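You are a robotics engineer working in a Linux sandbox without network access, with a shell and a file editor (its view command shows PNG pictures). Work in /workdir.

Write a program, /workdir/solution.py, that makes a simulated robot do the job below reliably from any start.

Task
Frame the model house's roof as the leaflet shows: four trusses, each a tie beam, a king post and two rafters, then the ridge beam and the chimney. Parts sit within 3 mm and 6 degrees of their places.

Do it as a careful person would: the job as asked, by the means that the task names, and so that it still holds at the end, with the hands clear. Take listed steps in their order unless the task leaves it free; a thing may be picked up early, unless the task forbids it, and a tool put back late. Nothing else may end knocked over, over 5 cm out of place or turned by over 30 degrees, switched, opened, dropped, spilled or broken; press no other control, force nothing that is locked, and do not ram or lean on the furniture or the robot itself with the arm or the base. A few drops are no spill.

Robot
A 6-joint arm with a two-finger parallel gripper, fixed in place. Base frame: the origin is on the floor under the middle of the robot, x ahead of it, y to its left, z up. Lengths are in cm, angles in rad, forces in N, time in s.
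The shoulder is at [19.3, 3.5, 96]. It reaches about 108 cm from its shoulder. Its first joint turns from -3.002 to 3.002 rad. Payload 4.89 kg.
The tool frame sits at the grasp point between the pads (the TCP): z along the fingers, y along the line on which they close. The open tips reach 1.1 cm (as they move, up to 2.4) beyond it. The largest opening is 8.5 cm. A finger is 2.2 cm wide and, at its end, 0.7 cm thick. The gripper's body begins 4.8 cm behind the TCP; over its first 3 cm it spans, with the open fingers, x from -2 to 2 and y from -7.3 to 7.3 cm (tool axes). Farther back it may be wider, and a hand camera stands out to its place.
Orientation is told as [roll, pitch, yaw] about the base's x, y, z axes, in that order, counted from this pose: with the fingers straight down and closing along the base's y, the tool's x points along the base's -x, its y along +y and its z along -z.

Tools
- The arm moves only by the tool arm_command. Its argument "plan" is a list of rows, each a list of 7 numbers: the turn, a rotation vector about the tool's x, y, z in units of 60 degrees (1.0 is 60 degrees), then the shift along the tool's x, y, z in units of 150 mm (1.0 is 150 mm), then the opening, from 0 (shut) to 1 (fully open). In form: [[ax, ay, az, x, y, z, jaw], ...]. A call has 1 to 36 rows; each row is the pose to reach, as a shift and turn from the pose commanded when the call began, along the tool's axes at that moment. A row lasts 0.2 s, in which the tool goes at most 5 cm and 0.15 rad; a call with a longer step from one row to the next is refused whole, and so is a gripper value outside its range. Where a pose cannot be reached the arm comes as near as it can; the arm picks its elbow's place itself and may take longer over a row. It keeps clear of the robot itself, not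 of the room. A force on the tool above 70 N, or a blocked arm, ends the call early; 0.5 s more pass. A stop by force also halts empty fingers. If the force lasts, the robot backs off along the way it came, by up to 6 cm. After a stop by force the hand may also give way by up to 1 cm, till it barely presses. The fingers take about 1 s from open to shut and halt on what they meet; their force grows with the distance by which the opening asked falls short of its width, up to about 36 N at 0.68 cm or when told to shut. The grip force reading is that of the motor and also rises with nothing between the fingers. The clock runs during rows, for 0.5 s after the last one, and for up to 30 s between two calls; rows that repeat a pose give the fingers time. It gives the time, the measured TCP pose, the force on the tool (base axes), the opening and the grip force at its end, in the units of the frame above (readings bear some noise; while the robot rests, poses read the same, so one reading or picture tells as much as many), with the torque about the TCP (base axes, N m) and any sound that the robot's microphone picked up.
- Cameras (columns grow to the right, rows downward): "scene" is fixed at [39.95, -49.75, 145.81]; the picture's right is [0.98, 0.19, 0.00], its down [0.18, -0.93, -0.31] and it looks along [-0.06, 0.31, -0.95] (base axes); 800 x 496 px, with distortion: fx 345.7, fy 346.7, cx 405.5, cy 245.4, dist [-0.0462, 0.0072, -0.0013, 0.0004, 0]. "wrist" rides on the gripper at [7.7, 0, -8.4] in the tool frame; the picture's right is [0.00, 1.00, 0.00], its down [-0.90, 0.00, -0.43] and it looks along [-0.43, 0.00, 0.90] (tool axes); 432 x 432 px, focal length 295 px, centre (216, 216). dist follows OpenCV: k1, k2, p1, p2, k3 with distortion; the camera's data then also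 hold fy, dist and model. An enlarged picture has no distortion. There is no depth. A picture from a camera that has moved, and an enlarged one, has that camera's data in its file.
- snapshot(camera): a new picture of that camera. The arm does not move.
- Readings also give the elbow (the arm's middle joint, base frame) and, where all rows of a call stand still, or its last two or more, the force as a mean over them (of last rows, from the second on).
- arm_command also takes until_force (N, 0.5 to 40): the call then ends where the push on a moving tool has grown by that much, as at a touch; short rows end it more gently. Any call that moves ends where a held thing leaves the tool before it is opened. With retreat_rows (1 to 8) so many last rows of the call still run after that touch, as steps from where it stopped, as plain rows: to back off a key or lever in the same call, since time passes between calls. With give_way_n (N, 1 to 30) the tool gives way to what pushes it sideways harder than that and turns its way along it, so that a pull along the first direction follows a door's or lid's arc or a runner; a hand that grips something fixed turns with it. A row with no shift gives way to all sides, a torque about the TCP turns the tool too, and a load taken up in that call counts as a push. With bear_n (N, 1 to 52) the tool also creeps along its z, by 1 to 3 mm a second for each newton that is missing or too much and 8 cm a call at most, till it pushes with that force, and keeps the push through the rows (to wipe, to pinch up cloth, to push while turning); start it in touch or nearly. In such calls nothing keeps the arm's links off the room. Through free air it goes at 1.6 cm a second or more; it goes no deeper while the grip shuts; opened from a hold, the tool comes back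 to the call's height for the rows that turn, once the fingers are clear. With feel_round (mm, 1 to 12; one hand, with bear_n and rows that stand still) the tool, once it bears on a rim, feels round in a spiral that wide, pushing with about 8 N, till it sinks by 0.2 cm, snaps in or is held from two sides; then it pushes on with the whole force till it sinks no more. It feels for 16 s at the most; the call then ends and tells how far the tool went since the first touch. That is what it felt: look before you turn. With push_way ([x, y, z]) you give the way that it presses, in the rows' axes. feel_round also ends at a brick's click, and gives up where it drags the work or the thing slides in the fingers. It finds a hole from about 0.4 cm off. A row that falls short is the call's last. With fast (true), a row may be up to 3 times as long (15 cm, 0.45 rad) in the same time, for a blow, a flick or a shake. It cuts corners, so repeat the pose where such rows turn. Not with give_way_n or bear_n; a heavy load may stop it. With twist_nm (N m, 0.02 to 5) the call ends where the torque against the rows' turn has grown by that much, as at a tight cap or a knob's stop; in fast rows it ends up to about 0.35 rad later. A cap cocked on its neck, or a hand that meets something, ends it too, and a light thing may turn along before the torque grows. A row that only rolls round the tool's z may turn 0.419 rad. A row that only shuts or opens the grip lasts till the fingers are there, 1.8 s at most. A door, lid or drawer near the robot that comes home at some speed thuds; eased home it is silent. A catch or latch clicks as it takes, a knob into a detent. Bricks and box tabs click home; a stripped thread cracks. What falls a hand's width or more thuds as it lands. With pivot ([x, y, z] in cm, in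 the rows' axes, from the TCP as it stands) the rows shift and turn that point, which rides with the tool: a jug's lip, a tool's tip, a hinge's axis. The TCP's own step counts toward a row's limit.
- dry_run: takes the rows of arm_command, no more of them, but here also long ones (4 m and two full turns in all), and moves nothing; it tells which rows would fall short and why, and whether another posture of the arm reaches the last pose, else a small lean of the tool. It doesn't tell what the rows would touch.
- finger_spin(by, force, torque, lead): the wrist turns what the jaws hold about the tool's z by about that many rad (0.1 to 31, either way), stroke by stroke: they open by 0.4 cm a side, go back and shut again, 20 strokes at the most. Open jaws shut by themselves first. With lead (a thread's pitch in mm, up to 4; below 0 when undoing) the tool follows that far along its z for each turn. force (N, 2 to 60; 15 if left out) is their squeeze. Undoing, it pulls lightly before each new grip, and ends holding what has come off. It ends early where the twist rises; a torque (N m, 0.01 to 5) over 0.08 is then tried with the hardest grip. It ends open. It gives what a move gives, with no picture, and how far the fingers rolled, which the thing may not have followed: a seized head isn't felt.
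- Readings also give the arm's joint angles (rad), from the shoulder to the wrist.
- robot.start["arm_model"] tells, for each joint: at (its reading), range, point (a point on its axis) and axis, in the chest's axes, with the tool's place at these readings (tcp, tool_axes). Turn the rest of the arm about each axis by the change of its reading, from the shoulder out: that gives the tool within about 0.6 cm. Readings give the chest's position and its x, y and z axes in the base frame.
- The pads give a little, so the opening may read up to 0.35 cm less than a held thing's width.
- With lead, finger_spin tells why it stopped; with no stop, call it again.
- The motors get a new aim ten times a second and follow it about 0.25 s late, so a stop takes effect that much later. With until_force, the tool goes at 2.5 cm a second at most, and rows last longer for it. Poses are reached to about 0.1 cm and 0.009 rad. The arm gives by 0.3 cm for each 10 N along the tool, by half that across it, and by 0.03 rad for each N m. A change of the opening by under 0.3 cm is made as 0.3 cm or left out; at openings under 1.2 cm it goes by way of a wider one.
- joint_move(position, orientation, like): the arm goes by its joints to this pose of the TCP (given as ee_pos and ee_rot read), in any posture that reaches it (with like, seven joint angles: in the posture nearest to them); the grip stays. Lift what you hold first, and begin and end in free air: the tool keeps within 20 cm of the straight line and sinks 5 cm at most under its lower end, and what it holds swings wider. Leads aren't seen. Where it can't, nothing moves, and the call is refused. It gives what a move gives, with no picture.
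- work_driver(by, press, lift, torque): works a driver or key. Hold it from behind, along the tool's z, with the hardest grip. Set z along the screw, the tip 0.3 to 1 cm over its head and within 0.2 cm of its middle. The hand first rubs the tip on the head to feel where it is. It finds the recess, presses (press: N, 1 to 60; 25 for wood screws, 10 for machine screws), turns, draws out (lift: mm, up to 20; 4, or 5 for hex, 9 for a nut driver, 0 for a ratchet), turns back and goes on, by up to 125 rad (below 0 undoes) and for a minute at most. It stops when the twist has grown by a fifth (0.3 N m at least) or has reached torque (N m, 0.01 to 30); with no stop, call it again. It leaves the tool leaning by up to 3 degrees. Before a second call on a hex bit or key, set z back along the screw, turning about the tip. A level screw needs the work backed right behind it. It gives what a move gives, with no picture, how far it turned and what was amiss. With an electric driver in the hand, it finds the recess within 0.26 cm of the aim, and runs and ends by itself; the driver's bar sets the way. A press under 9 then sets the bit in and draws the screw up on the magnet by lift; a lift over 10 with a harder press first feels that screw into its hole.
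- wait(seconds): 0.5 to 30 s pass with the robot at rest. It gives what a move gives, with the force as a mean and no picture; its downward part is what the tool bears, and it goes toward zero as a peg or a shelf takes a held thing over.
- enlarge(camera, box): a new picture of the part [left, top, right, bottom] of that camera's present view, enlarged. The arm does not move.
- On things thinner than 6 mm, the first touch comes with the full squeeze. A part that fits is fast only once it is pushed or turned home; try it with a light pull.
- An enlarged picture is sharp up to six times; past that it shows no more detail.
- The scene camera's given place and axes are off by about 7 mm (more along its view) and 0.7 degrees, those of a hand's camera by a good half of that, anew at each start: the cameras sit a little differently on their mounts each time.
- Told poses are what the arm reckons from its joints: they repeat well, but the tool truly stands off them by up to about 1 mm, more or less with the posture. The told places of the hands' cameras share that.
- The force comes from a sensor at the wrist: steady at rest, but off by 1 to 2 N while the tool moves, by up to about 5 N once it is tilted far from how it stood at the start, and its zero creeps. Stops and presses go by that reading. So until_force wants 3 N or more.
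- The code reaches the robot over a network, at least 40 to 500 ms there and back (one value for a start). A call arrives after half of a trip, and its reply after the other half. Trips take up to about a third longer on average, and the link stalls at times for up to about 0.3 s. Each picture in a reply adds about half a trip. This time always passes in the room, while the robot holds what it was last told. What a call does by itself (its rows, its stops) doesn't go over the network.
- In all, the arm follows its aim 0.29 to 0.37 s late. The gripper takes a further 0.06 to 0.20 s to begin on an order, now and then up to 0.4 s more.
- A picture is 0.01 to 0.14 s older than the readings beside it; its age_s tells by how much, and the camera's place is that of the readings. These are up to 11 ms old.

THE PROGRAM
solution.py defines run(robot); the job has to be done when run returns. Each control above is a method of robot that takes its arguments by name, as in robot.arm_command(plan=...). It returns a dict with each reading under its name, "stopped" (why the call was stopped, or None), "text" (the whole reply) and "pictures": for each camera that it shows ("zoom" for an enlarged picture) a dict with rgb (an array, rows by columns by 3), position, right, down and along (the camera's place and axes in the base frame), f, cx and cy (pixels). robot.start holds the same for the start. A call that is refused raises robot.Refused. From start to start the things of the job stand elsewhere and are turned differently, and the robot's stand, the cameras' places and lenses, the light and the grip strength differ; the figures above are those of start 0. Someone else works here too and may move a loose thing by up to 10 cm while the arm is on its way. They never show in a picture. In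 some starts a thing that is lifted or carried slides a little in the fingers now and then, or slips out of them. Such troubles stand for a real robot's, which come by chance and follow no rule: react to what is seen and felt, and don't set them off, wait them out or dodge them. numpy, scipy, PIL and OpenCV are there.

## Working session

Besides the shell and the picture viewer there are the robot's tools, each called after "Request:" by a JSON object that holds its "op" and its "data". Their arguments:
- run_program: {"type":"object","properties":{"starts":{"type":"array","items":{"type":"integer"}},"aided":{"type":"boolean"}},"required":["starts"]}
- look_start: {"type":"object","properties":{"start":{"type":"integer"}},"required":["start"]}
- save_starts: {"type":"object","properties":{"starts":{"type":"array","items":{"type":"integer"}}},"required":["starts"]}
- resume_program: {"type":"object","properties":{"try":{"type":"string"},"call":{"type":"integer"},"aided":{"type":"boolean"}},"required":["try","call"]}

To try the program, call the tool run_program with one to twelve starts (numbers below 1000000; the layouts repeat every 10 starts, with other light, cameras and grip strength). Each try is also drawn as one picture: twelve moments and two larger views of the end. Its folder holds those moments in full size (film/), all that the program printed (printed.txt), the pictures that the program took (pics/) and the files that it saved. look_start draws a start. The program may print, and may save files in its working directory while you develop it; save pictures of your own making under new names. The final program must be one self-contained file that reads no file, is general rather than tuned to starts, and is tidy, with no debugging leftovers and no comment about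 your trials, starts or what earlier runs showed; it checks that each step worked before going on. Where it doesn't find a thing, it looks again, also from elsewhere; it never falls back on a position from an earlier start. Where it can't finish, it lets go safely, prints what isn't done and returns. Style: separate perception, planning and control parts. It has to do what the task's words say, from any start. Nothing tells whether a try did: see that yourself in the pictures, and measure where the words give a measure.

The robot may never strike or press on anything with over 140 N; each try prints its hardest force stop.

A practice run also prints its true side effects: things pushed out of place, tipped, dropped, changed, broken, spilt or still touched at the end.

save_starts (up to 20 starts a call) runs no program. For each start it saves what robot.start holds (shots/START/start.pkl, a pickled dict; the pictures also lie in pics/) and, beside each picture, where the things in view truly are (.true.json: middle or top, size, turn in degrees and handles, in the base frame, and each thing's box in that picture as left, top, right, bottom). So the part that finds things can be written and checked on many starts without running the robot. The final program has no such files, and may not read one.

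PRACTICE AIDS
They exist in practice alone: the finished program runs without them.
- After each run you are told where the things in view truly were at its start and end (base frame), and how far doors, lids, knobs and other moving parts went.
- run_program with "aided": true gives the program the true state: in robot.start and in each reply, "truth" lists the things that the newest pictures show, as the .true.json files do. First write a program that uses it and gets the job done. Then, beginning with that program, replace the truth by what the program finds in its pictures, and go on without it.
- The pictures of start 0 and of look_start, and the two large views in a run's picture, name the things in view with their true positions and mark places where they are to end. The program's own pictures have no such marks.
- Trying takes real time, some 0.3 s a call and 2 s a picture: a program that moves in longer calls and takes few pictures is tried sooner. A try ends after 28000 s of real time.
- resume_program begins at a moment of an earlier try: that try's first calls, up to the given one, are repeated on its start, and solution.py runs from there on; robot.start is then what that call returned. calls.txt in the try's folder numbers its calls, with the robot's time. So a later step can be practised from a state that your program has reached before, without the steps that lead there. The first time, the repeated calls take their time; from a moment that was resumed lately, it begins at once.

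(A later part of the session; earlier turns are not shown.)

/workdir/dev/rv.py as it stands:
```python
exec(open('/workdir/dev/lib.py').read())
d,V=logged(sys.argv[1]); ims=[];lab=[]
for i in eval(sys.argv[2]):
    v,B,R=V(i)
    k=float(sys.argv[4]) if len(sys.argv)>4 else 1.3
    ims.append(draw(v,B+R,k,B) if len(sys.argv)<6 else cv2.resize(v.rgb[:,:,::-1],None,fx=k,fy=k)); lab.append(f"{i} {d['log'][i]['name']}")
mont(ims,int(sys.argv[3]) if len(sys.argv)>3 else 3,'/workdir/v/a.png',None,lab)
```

Request:
{"op": "run_program", "data": {"starts": [20,1,12,13,24,25,26,17,18,9]}}

```text
start 20: the program ran to its end; ended at 946 s after 489 calls; force stops 0; side effects: none; picture: runs/019_start20/film.png
truly, at the start (base frame, cm): model house middle [63.5, -10.0, 77.8], turned -90.0 degrees; rafter middle [73.6, 8.1, 75.2], turned 121.0 degrees; rafter middle [48.6, 12.3, 74.7], turned 59.0 degrees; rafter middle [63.4, 14.6, 77.2], turned 90.0 degrees; rafter middle [80.8, -12.9, 74.7], turned 27.0 degrees; rafter middle [45.3, 15.9, 74.7], turned -91.0 degrees; rafter middle [64.6, 31.2, 77.2], turned -49.0 degrees; rafter middle [48.9, 29.4, 75.3], turned 145.0 degrees; rafter middle [81.0, 37.6, 74.7], turned -26.0 degrees; tie beam middle [60.3, -35.2, 74.7], turned -3.0 degrees; king post middle [54.0, -51.3, 79.5], turned -100.0 degrees; tie beam middle [46.0, -35.7, 74.7], turned -88.0 degrees; king post middle [58.6, -52.2, 79.5], turned -100.0 degrees; tie beam middle [82.0, -42.0, 74.7], turned -85.0 degrees; king post middle [63.2, -53.0, 79.5], turned -100.0 degrees; tie beam middle [66.2, -42.3, 74.7], turned 3.0 degrees
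truly, at the end (base frame, cm): model house middle [63.5, -10.0, 77.8], turned -90.0 degrees; rafter middle [54.5, -6.1, 83.2], turned 90.0 degrees; rafter middle [54.5, -17.3, 83.2], turned -90.0 degrees; rafter middle [60.5, -6.1, 83.2], turned 90.0 degrees; rafter middle [72.5, -6.1, 83.2], turned 90.0 degrees; rafter middle [60.5, -17.4, 83.2], turned -90.0 degrees; rafter middle [66.4, -6.1, 83.2], turned 90.0 degrees; rafter middle [66.4, -17.3, 83.2], turned -90.0 degrees; rafter middle [72.5, -17.3, 83.2], turned -90.0 degrees; tie beam middle [54.5, -11.7, 79.9], turned 90.0 degrees; king post middle [54.6, -11.7, 84.3], turned -90.0 degrees; tie beam middle [60.5, -11.8, 79.9], turned -90.0 degrees; king post middle [60.5, -11.7, 84.3], turned 90.0 degrees; tie beam middle [72.5, -11.7, 79.9], turned 90.0 degrees; king post middle [66.4, -11.7, 84.3], turned -90.0 degrees; tie beam middle [66.5, -11.7, 79.9], turned -90.0 degrees
[489] Trying again: no place to look from.
[489] Trying again: no place to look from.
[489] Trying again: no place to look from.
[489] Trying again: no place to look from.
[489] Trying again: no place to look from.
[489] Trying again: no place to look from.
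[489] Trying again: no place to look from.
[489] Trying again: no place to look from.
[489] Not done: ridge beam, chimney.

start 1: the program ran to its end; ended at 780 s after 365 calls; force stops 2, the hardest at 74 N; side effects: rafter is still touched; king post is still touched; picture: runs/019_start1/film.png
truly, at the start (base frame, cm): model house middle [62.2, 46.6, 77.8], turned 140.0 degrees; rafter middle [30.4, 48.5, 75.2], turned -95.0 degrees; rafter middle [40.7, 43.4, 74.7], turned -45.0 degrees; rafter middle [41.5, 64.6, 75.3], turned 103.0 degrees; rafter middle [15.6, 53.7, 74.7], turned -22.0 degrees; rafter middle [15.9, 79.0, 74.7], turned -70.0 degrees; rafter middle [19.9, 61.2, 75.3], turned -6.0 degrees; rafter middle [32.5, 82.2, 74.7], turned -112.0 degrees; rafter middle [37.8, 73.3, 75.1], turned 87.0 degrees; tie beam middle [69.1, 29.7, 74.7], turned 43.0 degrees; king post middle [81.3, 13.6, 79.5], turned -42.0 degrees; tie beam middle [68.7, 22.3, 74.7], turned 52.0 degrees; king post middle [84.5, 17.0, 79.5], turned -42.0 degrees; tie beam middle [73.8, 18.2, 74.7], turned 59.0 degrees; king post middle [87.7, 20.5, 79.5], turned -42.0 degrees; tie beam middle [90.4, 8.0, 74.7], turned 63.0 degrees
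truly, at the end (base frame, cm): model house middle [62.1, 46.6, 77.8], turned 140.0 degrees; rafter middle [30.4, 48.5, 75.2], turned -95.0 degrees; rafter middle [40.7, 43.4, 74.7], turned -45.0 degrees; rafter middle [41.5, 64.6, 75.3], turned 103.0 degrees; rafter middle [42.8, 69.0, 85.2], turned -32.0 degrees; rafter middle [15.9, 79.0, 74.7], turned -70.0 degrees; rafter middle [19.9, 61.2, 75.3], turned -6.0 degrees; rafter middle [32.5, 82.2, 74.7], turned -112.0 degrees; rafter middle [42.6, 68.0, 78.7], turned 99.0 degrees; tie beam middle [66.5, 54.6, 79.9], turned -40.0 degrees; tie beam middle [58.8, 45.5, 79.9], turned -40.0 degrees; king post middle [43.0, 65.3, 83.6], turned 117.0 degrees; tie beam middle [54.9, 40.9, 79.9], turned 140.0 degrees; ridge beam middle [47.7, 25.3, 74.8], turned 147.0 degrees; model chimney middle [51.6, 68.0, 80.5], turned 128.0 degrees; chimney holder middle [43.7, 70.5, 75.3], turned -44.0 degrees
[288] Trying again: the rafter does not go into its place.
[302] Trying again: the rafter did not stay where it was put.
[354] Trying again: a rafter is not to be found.
[361] Trying again: the arm stopped on its way.
[362] Trying again: the arm stopped on its way.
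[363] Trying again: the arm stopped on its way.
[364] Trying again: the arm stopped on its way.
[365] Trying again: the arm stopped on its way.
[365] Not done: rafter 1 on the chimney's side, rafter 2 on the chimney's side, rafter 3 on the chimney's

start 12: the program ran to its end; ended at 744 s after 360 calls; force stops 0; side effects: tie beam is still touched; picture: runs/019_start12/film.png
truly, at the start (base frame, cm): model house middle [46.4, 45.7, 77.8], turned 46.0 degrees; rafter middle [12.6, 59.6, 75.3], turned -141.0 degrees; rafter middle [42.9, 67.0, 74.7], turned -125.0 degrees; rafter middle [26.0, 51.2, 74.7], turned 74.0 degrees; rafter middle [34.4, 68.9, 74.7], turned 62.0 degrees; rafter middle [2.8, 62.8, 74.7], turned 142.0 degrees; rafter middle [10.8, 72.1, 77.2], turned -45.0 degrees; rafter middle [14.1, 75.5, 77.2], turned -45.0 degrees; rafter middle [20.2, 85.1, 75.0], turned 41.0 degrees; tie beam middle [53.4, 32.9, 74.7], turned 45.0 degrees; king post middle [59.6, 5.8, 79.5], turned -49.0 degrees; tie beam middle [69.1, 49.5, 74.7], turned 119.0 degrees; king post middle [63.1, 8.9, 79.5], turned -49.0 degrees; tie beam middle [56.6, 28.6, 74.7], turned -132.0 degrees; king post middle [66.7, 12.0, 79.5], turned -49.0 degrees; tie beam middle [58.7, 17.9, 74.7], turned 43.0 degrees
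truly, at the end (base frame, cm): model house middle [46.4, 45.8, 77.8], turned 46.0 degrees; rafter middle [12.6, 59.6, 75.3], turned -141.0 degrees; rafter middle [42.9, 67.0, 74.7], turned -125.0 degrees; rafter middle [26.0, 51.2, 74.7], turned 74.0 degrees; rafter middle [34.4, 68.9, 74.7], turned 62.0 degrees; rafter middle [2.8, 62.8, 74.7], turned 142.0 degrees; rafter middle [10.8, 72.1, 77.2], turned -45.0 degrees; rafter middle [14.1, 75.5, 77.2], turned -45.0 degrees; rafter middle [20.2, 85.1, 75.0], turned 41.0 degrees; tie beam middle [54.2, 40.8, 79.9], turned 46.0 degrees; tie beam middle [45.5, 49.0, 79.9], turned -134.0 degrees; tie beam middle [49.9, 44.9, 79.9], turned -134.0 degrees; tie beam middle [40.9, 53.4, 83.8], turned 46.0 degrees; ridge beam middle [36.5, 29.7, 74.8], turned -38.0 degrees; model chimney middle [30.5, 84.2, 80.5], turned -18.0 degrees; rafter trestle middle [22.3, 63.9, 76.4], turned 135.0 degrees
[97] Trying again: a tie lies otherwise than thought.
[99] Trying again: a tie lies otherwise than thought.
[157] Trying again: the tie does not go into its place.
[192] Trying again: the tie does not go into its place.
[229] Trying again: the tie does not go into its place.
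[268] Trying again: the tie does not go into its place.
[304] Trying again: the tie does not go into its place.
[360] Trying again: the tie does not go into its place.
[360] Not done: tie beam 4, king post 1, king post 2, king post 3, king post 4, rafter 1 on the chimney's

start 13: the program ran to its end; ended at 1044 s after 504 calls; force stops 0; side effects: none; picture: runs/019_start13/film.png
truly, at the start (base frame, cm): model house middle [46.0, 56.9, 77.8], turned -42.0 degrees; rafter middle [57.7, 67.4, 74.7], turned 106.0 degrees; rafter middle [26.3, 68.8, 77.2], turned 127.0 degrees; rafter middle [38.7, 81.8, 75.0], turned -7.0 degrees; rafter middle [31.4, 74.7, 75.8], turned 81.0 degrees; rafter middle [14.9, 89.9, 74.7], turned -161.0 degrees; rafter middle [19.4, 61.9, 74.7], turned 134.0 degrees; rafter middle [12.9, 61.4, 74.7], turned 123.0 degrees; rafter middle [31.3, 96.8, 75.1], turned 98.0 degrees; tie beam middle [56.2, 41.7, 74.7], turned 46.0 degrees; king post middle [77.8, 22.5, 79.5], turned -27.0 degrees; tie beam middle [64.7, 39.9, 74.7], turned 31.0 degrees; king post middle [80.0, 26.7, 79.5], turned -27.0 degrees; tie beam middle [59.6, 22.1, 74.7], turned 144.0 degrees; king post middle [82.1, 30.9, 79.5], turned -27.0 degrees; tie beam middle [76.3, 40.8, 74.7], turned 37.0 degrees
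truly, at the end (base frame, cm): model house middle [46.0, 56.9, 77.8], turned -42.0 degrees; rafter middle [57.7, 67.4, 74.7], turned 106.0 degrees; rafter middle [41.1, 57.2, 83.2], turned 137.0 degrees; rafter middle [53.5, 54.1, 83.2], turned -42.0 degrees; rafter middle [37.1, 52.8, 83.2], turned 137.0 degrees; rafter middle [45.4, 45.2, 83.2], turned -43.0 degrees; rafter middle [49.2, 66.1, 83.2], turned 138.0 degrees; rafter middle [45.2, 61.6, 83.2], turned 137.0 degrees; rafter middle [49.4, 49.7, 83.2], turned -42.0 degrees; tie beam middle [41.3, 49.0, 79.9], turned 138.0 degrees; king post middle [49.3, 57.9, 84.3], turned 138.0 degrees; tie beam middle [45.3, 53.4, 79.9], turned 138.0 degrees; king post middle [53.4, 62.3, 84.3], turned -42.0 degrees; tie beam middle [53.4, 62.3, 79.9], turned -42.0 degrees; king post middle [45.3, 53.4, 84.3], turned 137.0 degrees; tie beam middle [49.3, 57.9, 79.9], turned 138.0 degrees
[166] Trying again: the arm stopped on its way.
[342] Trying again: the arm stopped on its way.
[504] Trying again: no rafter can be reached.
[504] Trying again: no rafter can be reached.
[504] Trying again: no rafter can be reached.
[504] Trying again: no rafter can be reached.
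[504] Trying again: no rafter can be reached.
[504] Trying again: no rafter can be reached.
[504] Not done: rafter 4 on the far side, ridge beam, chimney.

start 24: the program ran to its end; ended at 963 s after 452 calls; force stops 0; side effects: none; picture: runs/019_start24/film.png
truly, at the start (base frame, cm): model house middle [55.5, 48.5, 77.8], turned -45.0 degrees; rafter middle [23.7, 55.9, 74.7], turned 132.0 degrees; rafter middle [35.1, 45.8, 74.7], turned 121.0 degrees; rafter middle [31.9, 61.4, 75.8], turned 5.0 degrees; rafter middle [62.3, 68.9, 74.7], turned -24.0 degrees; rafter middle [13.2, 74.8, 74.7], turned 22.0 degrees; rafter middle [43.8, 82.1, 74.7], turned -168.0 degrees; rafter middle [27.9, 71.9, 75.3], turned -51.0 degrees; rafter middle [54.2, 81.7, 74.7], turned 42.0 degrees; tie beam middle [62.1, 29.2, 74.7], turned 41.0 degrees; king post middle [78.6, 13.0, 79.5], turned -47.0 degrees; tie beam middle [74.7, 31.3, 74.7], turned -126.0 degrees; king post middle [82.0, 16.2, 79.5], turned -47.0 degrees; tie beam middle [84.1, 46.3, 74.7], turned 132.0 degrees; king post middle [85.5, 19.4, 79.5], turned -47.0 degrees; tie beam middle [79.4, 24.9, 74.7], turned 37.0 degrees
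truly, at the end (base frame, cm): model house middle [55.5, 48.5, 77.8], turned -45.0 degrees; rafter middle [59.1, 57.5, 83.2], turned 135.0 degrees; rafter middle [54.8, 53.3, 83.2], turned 135.0 degrees; rafter middle [46.4, 44.8, 83.2], turned 135.0 degrees; rafter middle [62.8, 45.4, 83.2], turned -45.0 degrees; rafter middle [54.4, 36.9, 83.2], turned -45.0 degrees; rafter middle [43.8, 82.1, 74.7], turned -168.0 degrees; rafter middle [50.6, 49.1, 83.2], turned 135.0 degrees; rafter middle [58.6, 41.2, 83.2], turned -45.0 degrees; tie beam middle [50.4, 40.9, 79.9], turned -45.0 degrees; king post middle [63.2, 53.6, 84.3], turned -44.0 degrees; tie beam middle [54.6, 45.1, 79.9], turned -45.0 degrees; king post middle [50.4, 40.9, 84.3], turned 135.0 degrees; tie beam middle [58.8, 49.3, 79.9], turned 135.0 degrees; king post middle [54.6, 45.2, 84.3], turned 136.0 degrees; tie beam middle [63.1, 53.6, 79.9], turned -45.0 degrees
[398] Trying again: a rafter lies otherwise than thought.
[434] Trying again: a rafter lies otherwise than thought.
[452] Trying again: no rafter can be reached.
[452] Trying again: no rafter can be reached.
[452] Trying again: no rafter can be reached.
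[452] Trying again: no rafter can be reached.
[452] Trying again: no rafter can be reached.
[452] Trying again: no rafter can be reached.
[452] Not done: rafter 4 on the far side, ridge beam, chimney.

start 25: the program ran to its end; ended at 801 s after 396 calls; force stops 0; side effects: rafter is still touched; picture: runs/019_start25/film.png
truly, at the start (base frame, cm): model house middle [59.7, 44.2, 77.8], turned -46.0 degrees; rafter middle [19.0, 57.5, 74.7], turned 121.0 degrees; rafter middle [44.3, 80.2, 74.7], turned 10.0 degrees; rafter middle [48.7, 58.5, 74.7], turned 14.0 degrees; rafter middle [57.9, 69.2, 74.7], turned 44.0 degrees; rafter middle [39.8, 80.0, 75.1], turned -174.0 degrees; rafter middle [17.5, 56.1, 74.7], turned 117.0 degrees; rafter middle [22.8, 78.8, 74.7], turned -10.0 degrees; rafter middle [50.8, 75.5, 74.7], turned 92.0 degrees; tie beam middle [62.1, 19.1, 74.7], turned 140.0 degrees; king post middle [81.9, 18.8, 79.5], turned -61.0 degrees; tie beam middle [75.9, 31.9, 74.7], turned 65.0 degrees; king post middle [86.0, 21.0, 79.5], turned -61.0 degrees; tie beam middle [77.6, 22.8, 74.7], turned 45.0 degrees; king post middle [90.1, 23.3, 79.5], turned -61.0 degrees; tie beam middle [101.3, 18.0, 74.7], turned -143.0 degrees
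truly, at the end (base frame, cm): model house middle [59.6, 44.1, 77.8], turned -46.0 degrees; rafter middle [19.0, 57.5, 74.7], turned 121.0 degrees; rafter middle [44.3, 80.2, 74.7], turned 10.0 degrees; rafter middle [48.7, 58.5, 74.7], turned 14.0 degrees; rafter middle [57.9, 69.2, 74.7], turned 44.0 degrees; rafter middle [39.8, 80.0, 75.1], turned -174.0 degrees; rafter middle [17.5, 56.1, 74.7], turned 117.0 degrees; rafter middle [55.2, 48.0, 90.0], turned 2.0 degrees; rafter middle [50.8, 75.5, 74.7], turned 92.0 degrees; tie beam middle [58.6, 40.7, 79.9], turned 134.0 degrees; king post middle [54.4, 36.5, 84.3], turned 135.0 degrees; tie beam middle [54.4, 36.5, 79.9], turned 134.0 degrees; king post middle [58.7, 40.7, 84.3], turned 134.0 degrees; tie beam middle [62.9, 44.9, 79.9], turned -46.0 degrees; king post middle [62.9, 44.9, 84.3], turned 134.0 degrees; tie beam middle [67.3, 49.1, 79.9], turned 134.0 degrees
[129] Trying again: a tie did not come free.
[317] Trying again: the house may have moved.
[319] Trying again: the hand has no room to put the rafter down.
[358] Trying again: the hand has no room to put the rafter down.
[359] Trying again: the arm stopped on its way.
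[363] Trying again: the hand has no room to put the rafter down.
[395] Trying again: the hand has no room to put the rafter down.
[396] Trying again: the arm stopped on its way.
[396] Not done: rafter 1 on the chimney's side, rafter 2 on the chimney's side, rafter 3 on the chimney's

start 26: the program ran to its end; ended at 1269 s after 543 calls; force stops 0; side effects: none; picture: runs/019_start26/film.png
truly, at the start (base frame, cm): model house middle [52.2, 43.9, 77.8], turned -42.0 degrees; rafter middle [24.4, 48.9, 74.7], turned -49.0 degrees; rafter middle [35.6, 52.8, 75.0], turned 38.0 degrees; rafter middle [56.5, 61.8, 74.7], turned 83.0 degrees; rafter middle [27.6, 57.8, 75.3], turned -164.0 degrees; rafter middle [11.6, 63.0, 74.7], turned -143.0 degrees; rafter middle [21.3, 69.9, 77.2], turned -48.0 degrees; rafter middle [19.4, 80.3, 74.7], turned -165.0 degrees; rafter middle [22.8, 71.9, 75.3], turned 0.0 degrees; tie beam middle [61.5, 26.8, 74.7], turned -144.0 degrees; king post middle [76.0, 0.8, 79.5], turned -25.0 degrees; tie beam middle [64.8, 20.1, 74.7], turned 49.0 degrees; king post middle [78.0, 5.1, 79.5], turned -25.0 degrees; tie beam middle [73.7, 20.0, 74.7], turned -126.0 degrees; king post middle [80.0, 9.3, 79.5], turned -25.0 degrees; tie beam middle [81.3, 40.8, 74.7], turned -62.0 degrees
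truly, at the end (base frame, cm): model house middle [52.2, 43.9, 77.8], turned -42.0 degrees; rafter middle [63.6, 45.6, 83.2], turned -42.0 degrees; rafter middle [59.6, 41.1, 83.2], turned -42.0 degrees; rafter middle [43.3, 39.9, 83.2], turned 138.0 degrees; rafter middle [51.6, 32.3, 83.2], turned -42.0 degrees; rafter middle [47.3, 44.3, 83.2], turned 138.0 degrees; rafter middle [55.6, 36.7, 83.2], turned -43.0 degrees; rafter middle [51.3, 48.7, 83.2], turned 138.0 degrees; tie beam middle [47.5, 36.1, 79.9], turned 138.0 degrees; king post middle [59.5, 49.4, 84.3], turned -43.0 degrees; tie beam middle [51.5, 40.5, 79.9], turned -42.0 degrees; king post middle [55.5, 44.9, 84.3], turned -42.0 degrees; tie beam middle [59.5, 49.4, 79.9], turned 138.0 degrees; king post middle [51.5, 40.5, 84.3], turned 138.0 degrees; tie beam middle [55.5, 44.9, 79.9], turned 138.0 degrees; king post middle [47.5, 36.1, 84.3], turned 138.0 degrees
[543] Trying again: no place to look from.
[543] Trying again: no place to look from.
[543] Trying again: no place to look from.
[543] Trying again: no place to look from.
[543] Trying again: no place to look from.
[543] Trying again: no place to look from.
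[543] Trying again: no place to look from.
[543] Trying again: no place to look from.
[543] Not done: ridge beam, chimney.

start 17: the program ran to its end; ended at 1305 s after 650 calls; force stops 0; side effects: rafter is still touched; picture: runs/019_start17/film.png
truly, at the start (base frame, cm): model house middle [38.8, 49.6, 77.8], turned -43.0 degrees; rafter middle [38.9, 76.5, 74.7], turned -123.0 degrees; rafter middle [19.8, 64.6, 75.3], turned -73.0 degrees; rafter middle [23.0, 64.4, 77.2], turned 138.0 degrees; rafter middle [51.3, 64.2, 74.7], turned 35.0 degrees; rafter middle [21.6, 92.8, 74.7], turned -119.0 degrees; rafter middle [-3.1, 80.2, 74.7], turned 25.0 degrees; rafter middle [-0.9, 61.3, 74.7], turned -23.0 degrees; rafter middle [12.9, 79.4, 75.8], turned 37.0 degrees; tie beam middle [55.4, 30.6, 74.7], turned 74.0 degrees; king post middle [61.1, 13.3, 79.5], turned -53.0 degrees; tie beam middle [48.5, 14.6, 74.7], turned -35.0 degrees; king post middle [64.9, 16.1, 79.5], turned -53.0 degrees; tie beam middle [63.8, 49.3, 74.7], turned -46.0 degrees; king post middle [68.6, 19.0, 79.5], turned -53.0 degrees; tie beam middle [64.2, 25.2, 74.7], turned 43.0 degrees
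truly, at the end (base frame, cm): model house middle [39.0, 49.6, 77.8], turned -43.0 degrees; rafter middle [42.3, 58.8, 83.2], turned 137.0 degrees; rafter middle [29.0, 58.3, 83.2], turned 10.0 degrees; rafter middle [30.1, 45.6, 83.2], turned 137.0 degrees; rafter middle [34.1, 50.0, 83.2], turned 137.0 degrees; rafter middle [21.6, 92.8, 74.7], turned -119.0 degrees; rafter middle [-3.1, 80.2, 74.7], turned 25.0 degrees; rafter middle [38.2, 54.4, 83.2], turned 137.0 degrees; rafter middle [12.9, 79.4, 75.8], turned 37.0 degrees; tie beam middle [38.3, 46.2, 79.9], turned 137.0 degrees; king post middle [38.3, 46.2, 84.3], turned 137.0 degrees; tie beam middle [46.4, 55.0, 79.9], turned 137.0 degrees; king post middle [34.2, 41.8, 84.3], turned 137.0 degrees; tie beam middle [34.2, 41.8, 79.9], turned -43.0 degrees; king post middle [42.3, 50.6, 84.3], turned -43.0 degrees; tie beam middle [42.3, 50.6, 79.9], turned 137.0 degrees
[277] Trying again: a rafter lies otherwise than thought.
[420] Trying again: the rafter does not go into its place.
[460] Trying again: the rafter does not go into its place.
[522] Trying again: the rafter does not go into its place.
[560] Trying again: the hand has no room to put the rafter down.
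[573] Trying again: the arm stopped on its way.
[612] Trying again: the rafter does not go into its place.
[650] Trying again: the rafter does not go into its place.
[650] Not done: rafter 1 on the far side, rafter 2 on the far side, rafter 3 on the far side, rafter 4 on

start 18: the program ran to its end; ended at 1641 s after 702 calls; force stops 0; side effects: none; picture: runs/019_start18/film.png
truly, at the start (base frame, cm): model house middle [57.3, -15.3, 77.8], turned -90.0 degrees; rafter middle [57.4, 7.1, 75.3], turned 164.0 degrees; rafter middle [44.3, 11.9, 74.7], turned -101.0 degrees; rafter middle [77.5, -11.2, 74.7], turned 17.0 degrees; rafter middle [90.6, 18.3, 74.7], turned -91.0 degrees; rafter middle [43.9, 25.0, 75.1], turned -121.0 degrees; rafter middle [59.7, 21.6, 75.3], turned -86.0 degrees; rafter middle [39.4, 11.8, 74.7], turned -89.0 degrees; rafter middle [75.6, 24.2, 74.7], turned -142.0 degrees; tie beam middle [56.6, -32.0, 74.7], turned 6.0 degrees; king post middle [50.9, -61.6, 79.5], turned -83.0 degrees; tie beam middle [77.9, -46.5, 74.7], turned -100.0 degrees; king post middle [55.6, -61.0, 79.5], turned -83.0 degrees; tie beam middle [41.1, -53.8, 74.7], turned 101.0 degrees; king post middle [60.2, -60.5, 79.5], turned -83.0 degrees; tie beam middle [62.1, -46.5, 74.7], turned 3.0 degrees
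truly, at the end (base frame, cm): model house middle [57.3, -15.2, 77.8], turned -90.0 degrees; rafter middle [48.3, -11.3, 83.2], turned 89.0 degrees; rafter middle [66.3, -11.4, 83.2], turned 90.0 degrees; rafter middle [66.2, -22.6, 83.2], turned -90.0 degrees; rafter middle [60.3, -22.6, 83.2], turned -90.0 degrees; rafter middle [60.3, -11.4, 83.2], turned 90.0 degrees; rafter middle [54.3, -11.3, 83.2], turned 90.0 degrees; rafter middle [48.3, -22.5, 83.2], turned -90.0 degrees; rafter middle [54.3, -22.6, 83.2], turned -91.0 degrees; tie beam middle [48.3, -16.9, 79.9], turned 90.0 degrees; king post middle [66.2, -17.0, 84.3], turned -90.0 degrees; tie beam middle [60.3, -17.0, 79.9], turned -90.0 degrees; king post middle [60.3, -17.0, 84.3], turned 90.0 degrees; tie beam middle [66.2, -17.0, 79.9], turned 90.0 degrees; king post middle [54.3, -16.9, 84.3], turned 90.0 degrees; tie beam middle [54.3, -16.9, 79.9], turned 90.0 degrees
[233] Trying again: the hand has no room to put the rafter down.
[497] Trying again: the hand has no room to put the rafter down.
[525] Trying again: the hand has no room to put the rafter down.
[566] Trying again: the rafter does not go into its place.
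[575] Trying again: no place to look from.
[602] Trying again: the holder may have moved.
[702] Trying again: no place to look from.
[702] Trying again: no place to look from.
[702] Not done: ridge beam, chimney.

start 9: the program ran to its end; ended at 1312 s after 620 calls; force stops 0; side effects: none; picture: runs/019_start9/film.png
truly, at the start (base frame, cm): model house middle [52.3, 56.3, 77.8], turned -40.0 degrees; rafter middle [15.1, 67.0, 74.7], turned 59.0 degrees; rafter middle [30.0, 88.9, 75.3], turned -42.0 degrees; rafter middle [59.0, 80.1, 74.7], turned -46.0 degrees; rafter middle [48.7, 90.9, 74.7], turned 87.0 degrees; rafter middle [26.8, 94.4, 75.3], turned -171.0 degrees; rafter middle [18.7, 86.1, 77.2], turned -44.0 degrees; rafter middle [21.9, 89.5, 77.2], turned -44.0 degrees; tie beam middle [65.7, 43.3, 74.7], turned 44.0 degrees; king post middle [77.3, 24.0, 79.5], turned -70.0 degrees; tie beam middle [67.2, 40.2, 74.7], turned 45.0 degrees; king post middle [81.7, 25.6, 79.5], turned -70.0 degrees; tie beam middle [70.0, 37.5, 74.7], turned 43.0 degrees; king post middle [86.1, 27.2, 79.5], turned -70.0 degrees; tie beam middle [69.8, 27.5, 74.7], turned 46.0 degrees; king post middle [90.5, 28.9, 79.5], turned -70.0 degrees
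truly, at the end (base frame, cm): model house middle [52.3, 56.4, 77.8], turned -40.0 degrees; rafter middle [55.2, 65.8, 83.2], turned 140.0 degrees; rafter middle [51.3, 61.2, 83.2], turned 140.0 degrees; rafter middle [59.0, 80.1, 74.7], turned -46.0 degrees; rafter middle [45.3, 85.4, 74.7], turned 37.0 degrees; rafter middle [52.1, 44.8, 83.2], turned -40.0 degrees; rafter middle [43.6, 52.1, 83.2], turned 139.0 degrees; rafter middle [47.5, 56.6, 83.2], turned 140.0 degrees; tie beam middle [47.8, 48.3, 79.9], turned -40.0 degrees; king post middle [47.8, 48.4, 84.3], turned -41.0 degrees; tie beam middle [51.7, 53.0, 79.9], turned 140.0 degrees; king post middle [51.7, 52.9, 84.3], turned -41.0 degrees; tie beam middle [55.6, 57.6, 79.9], turned 140.0 degrees; king post middle [55.6, 57.6, 84.3], turned -40.0 degrees; tie beam middle [59.5, 62.1, 79.9], turned -41.0 degrees; king post middle [59.5, 62.1, 84.3], turned -40.0 degrees
[373] Trying again: the rafter does not go into its place.
[408] Trying again: the rafter does not go into its place.
[448] Trying again: the rafter does not go into its place.
[485] Trying again: the rafter does not go into its place.
[619] Trying again: the arm stopped on its way.
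[620] Trying again: no clear way for the arm.
[620] Trying again: no clear way for the arm.
[620] Trying again: no clear way for the arm.
[620] Not done: rafter 2 on the far side, rafter 3 on the far side, rafter 4 on the far side, ridge beam,
```

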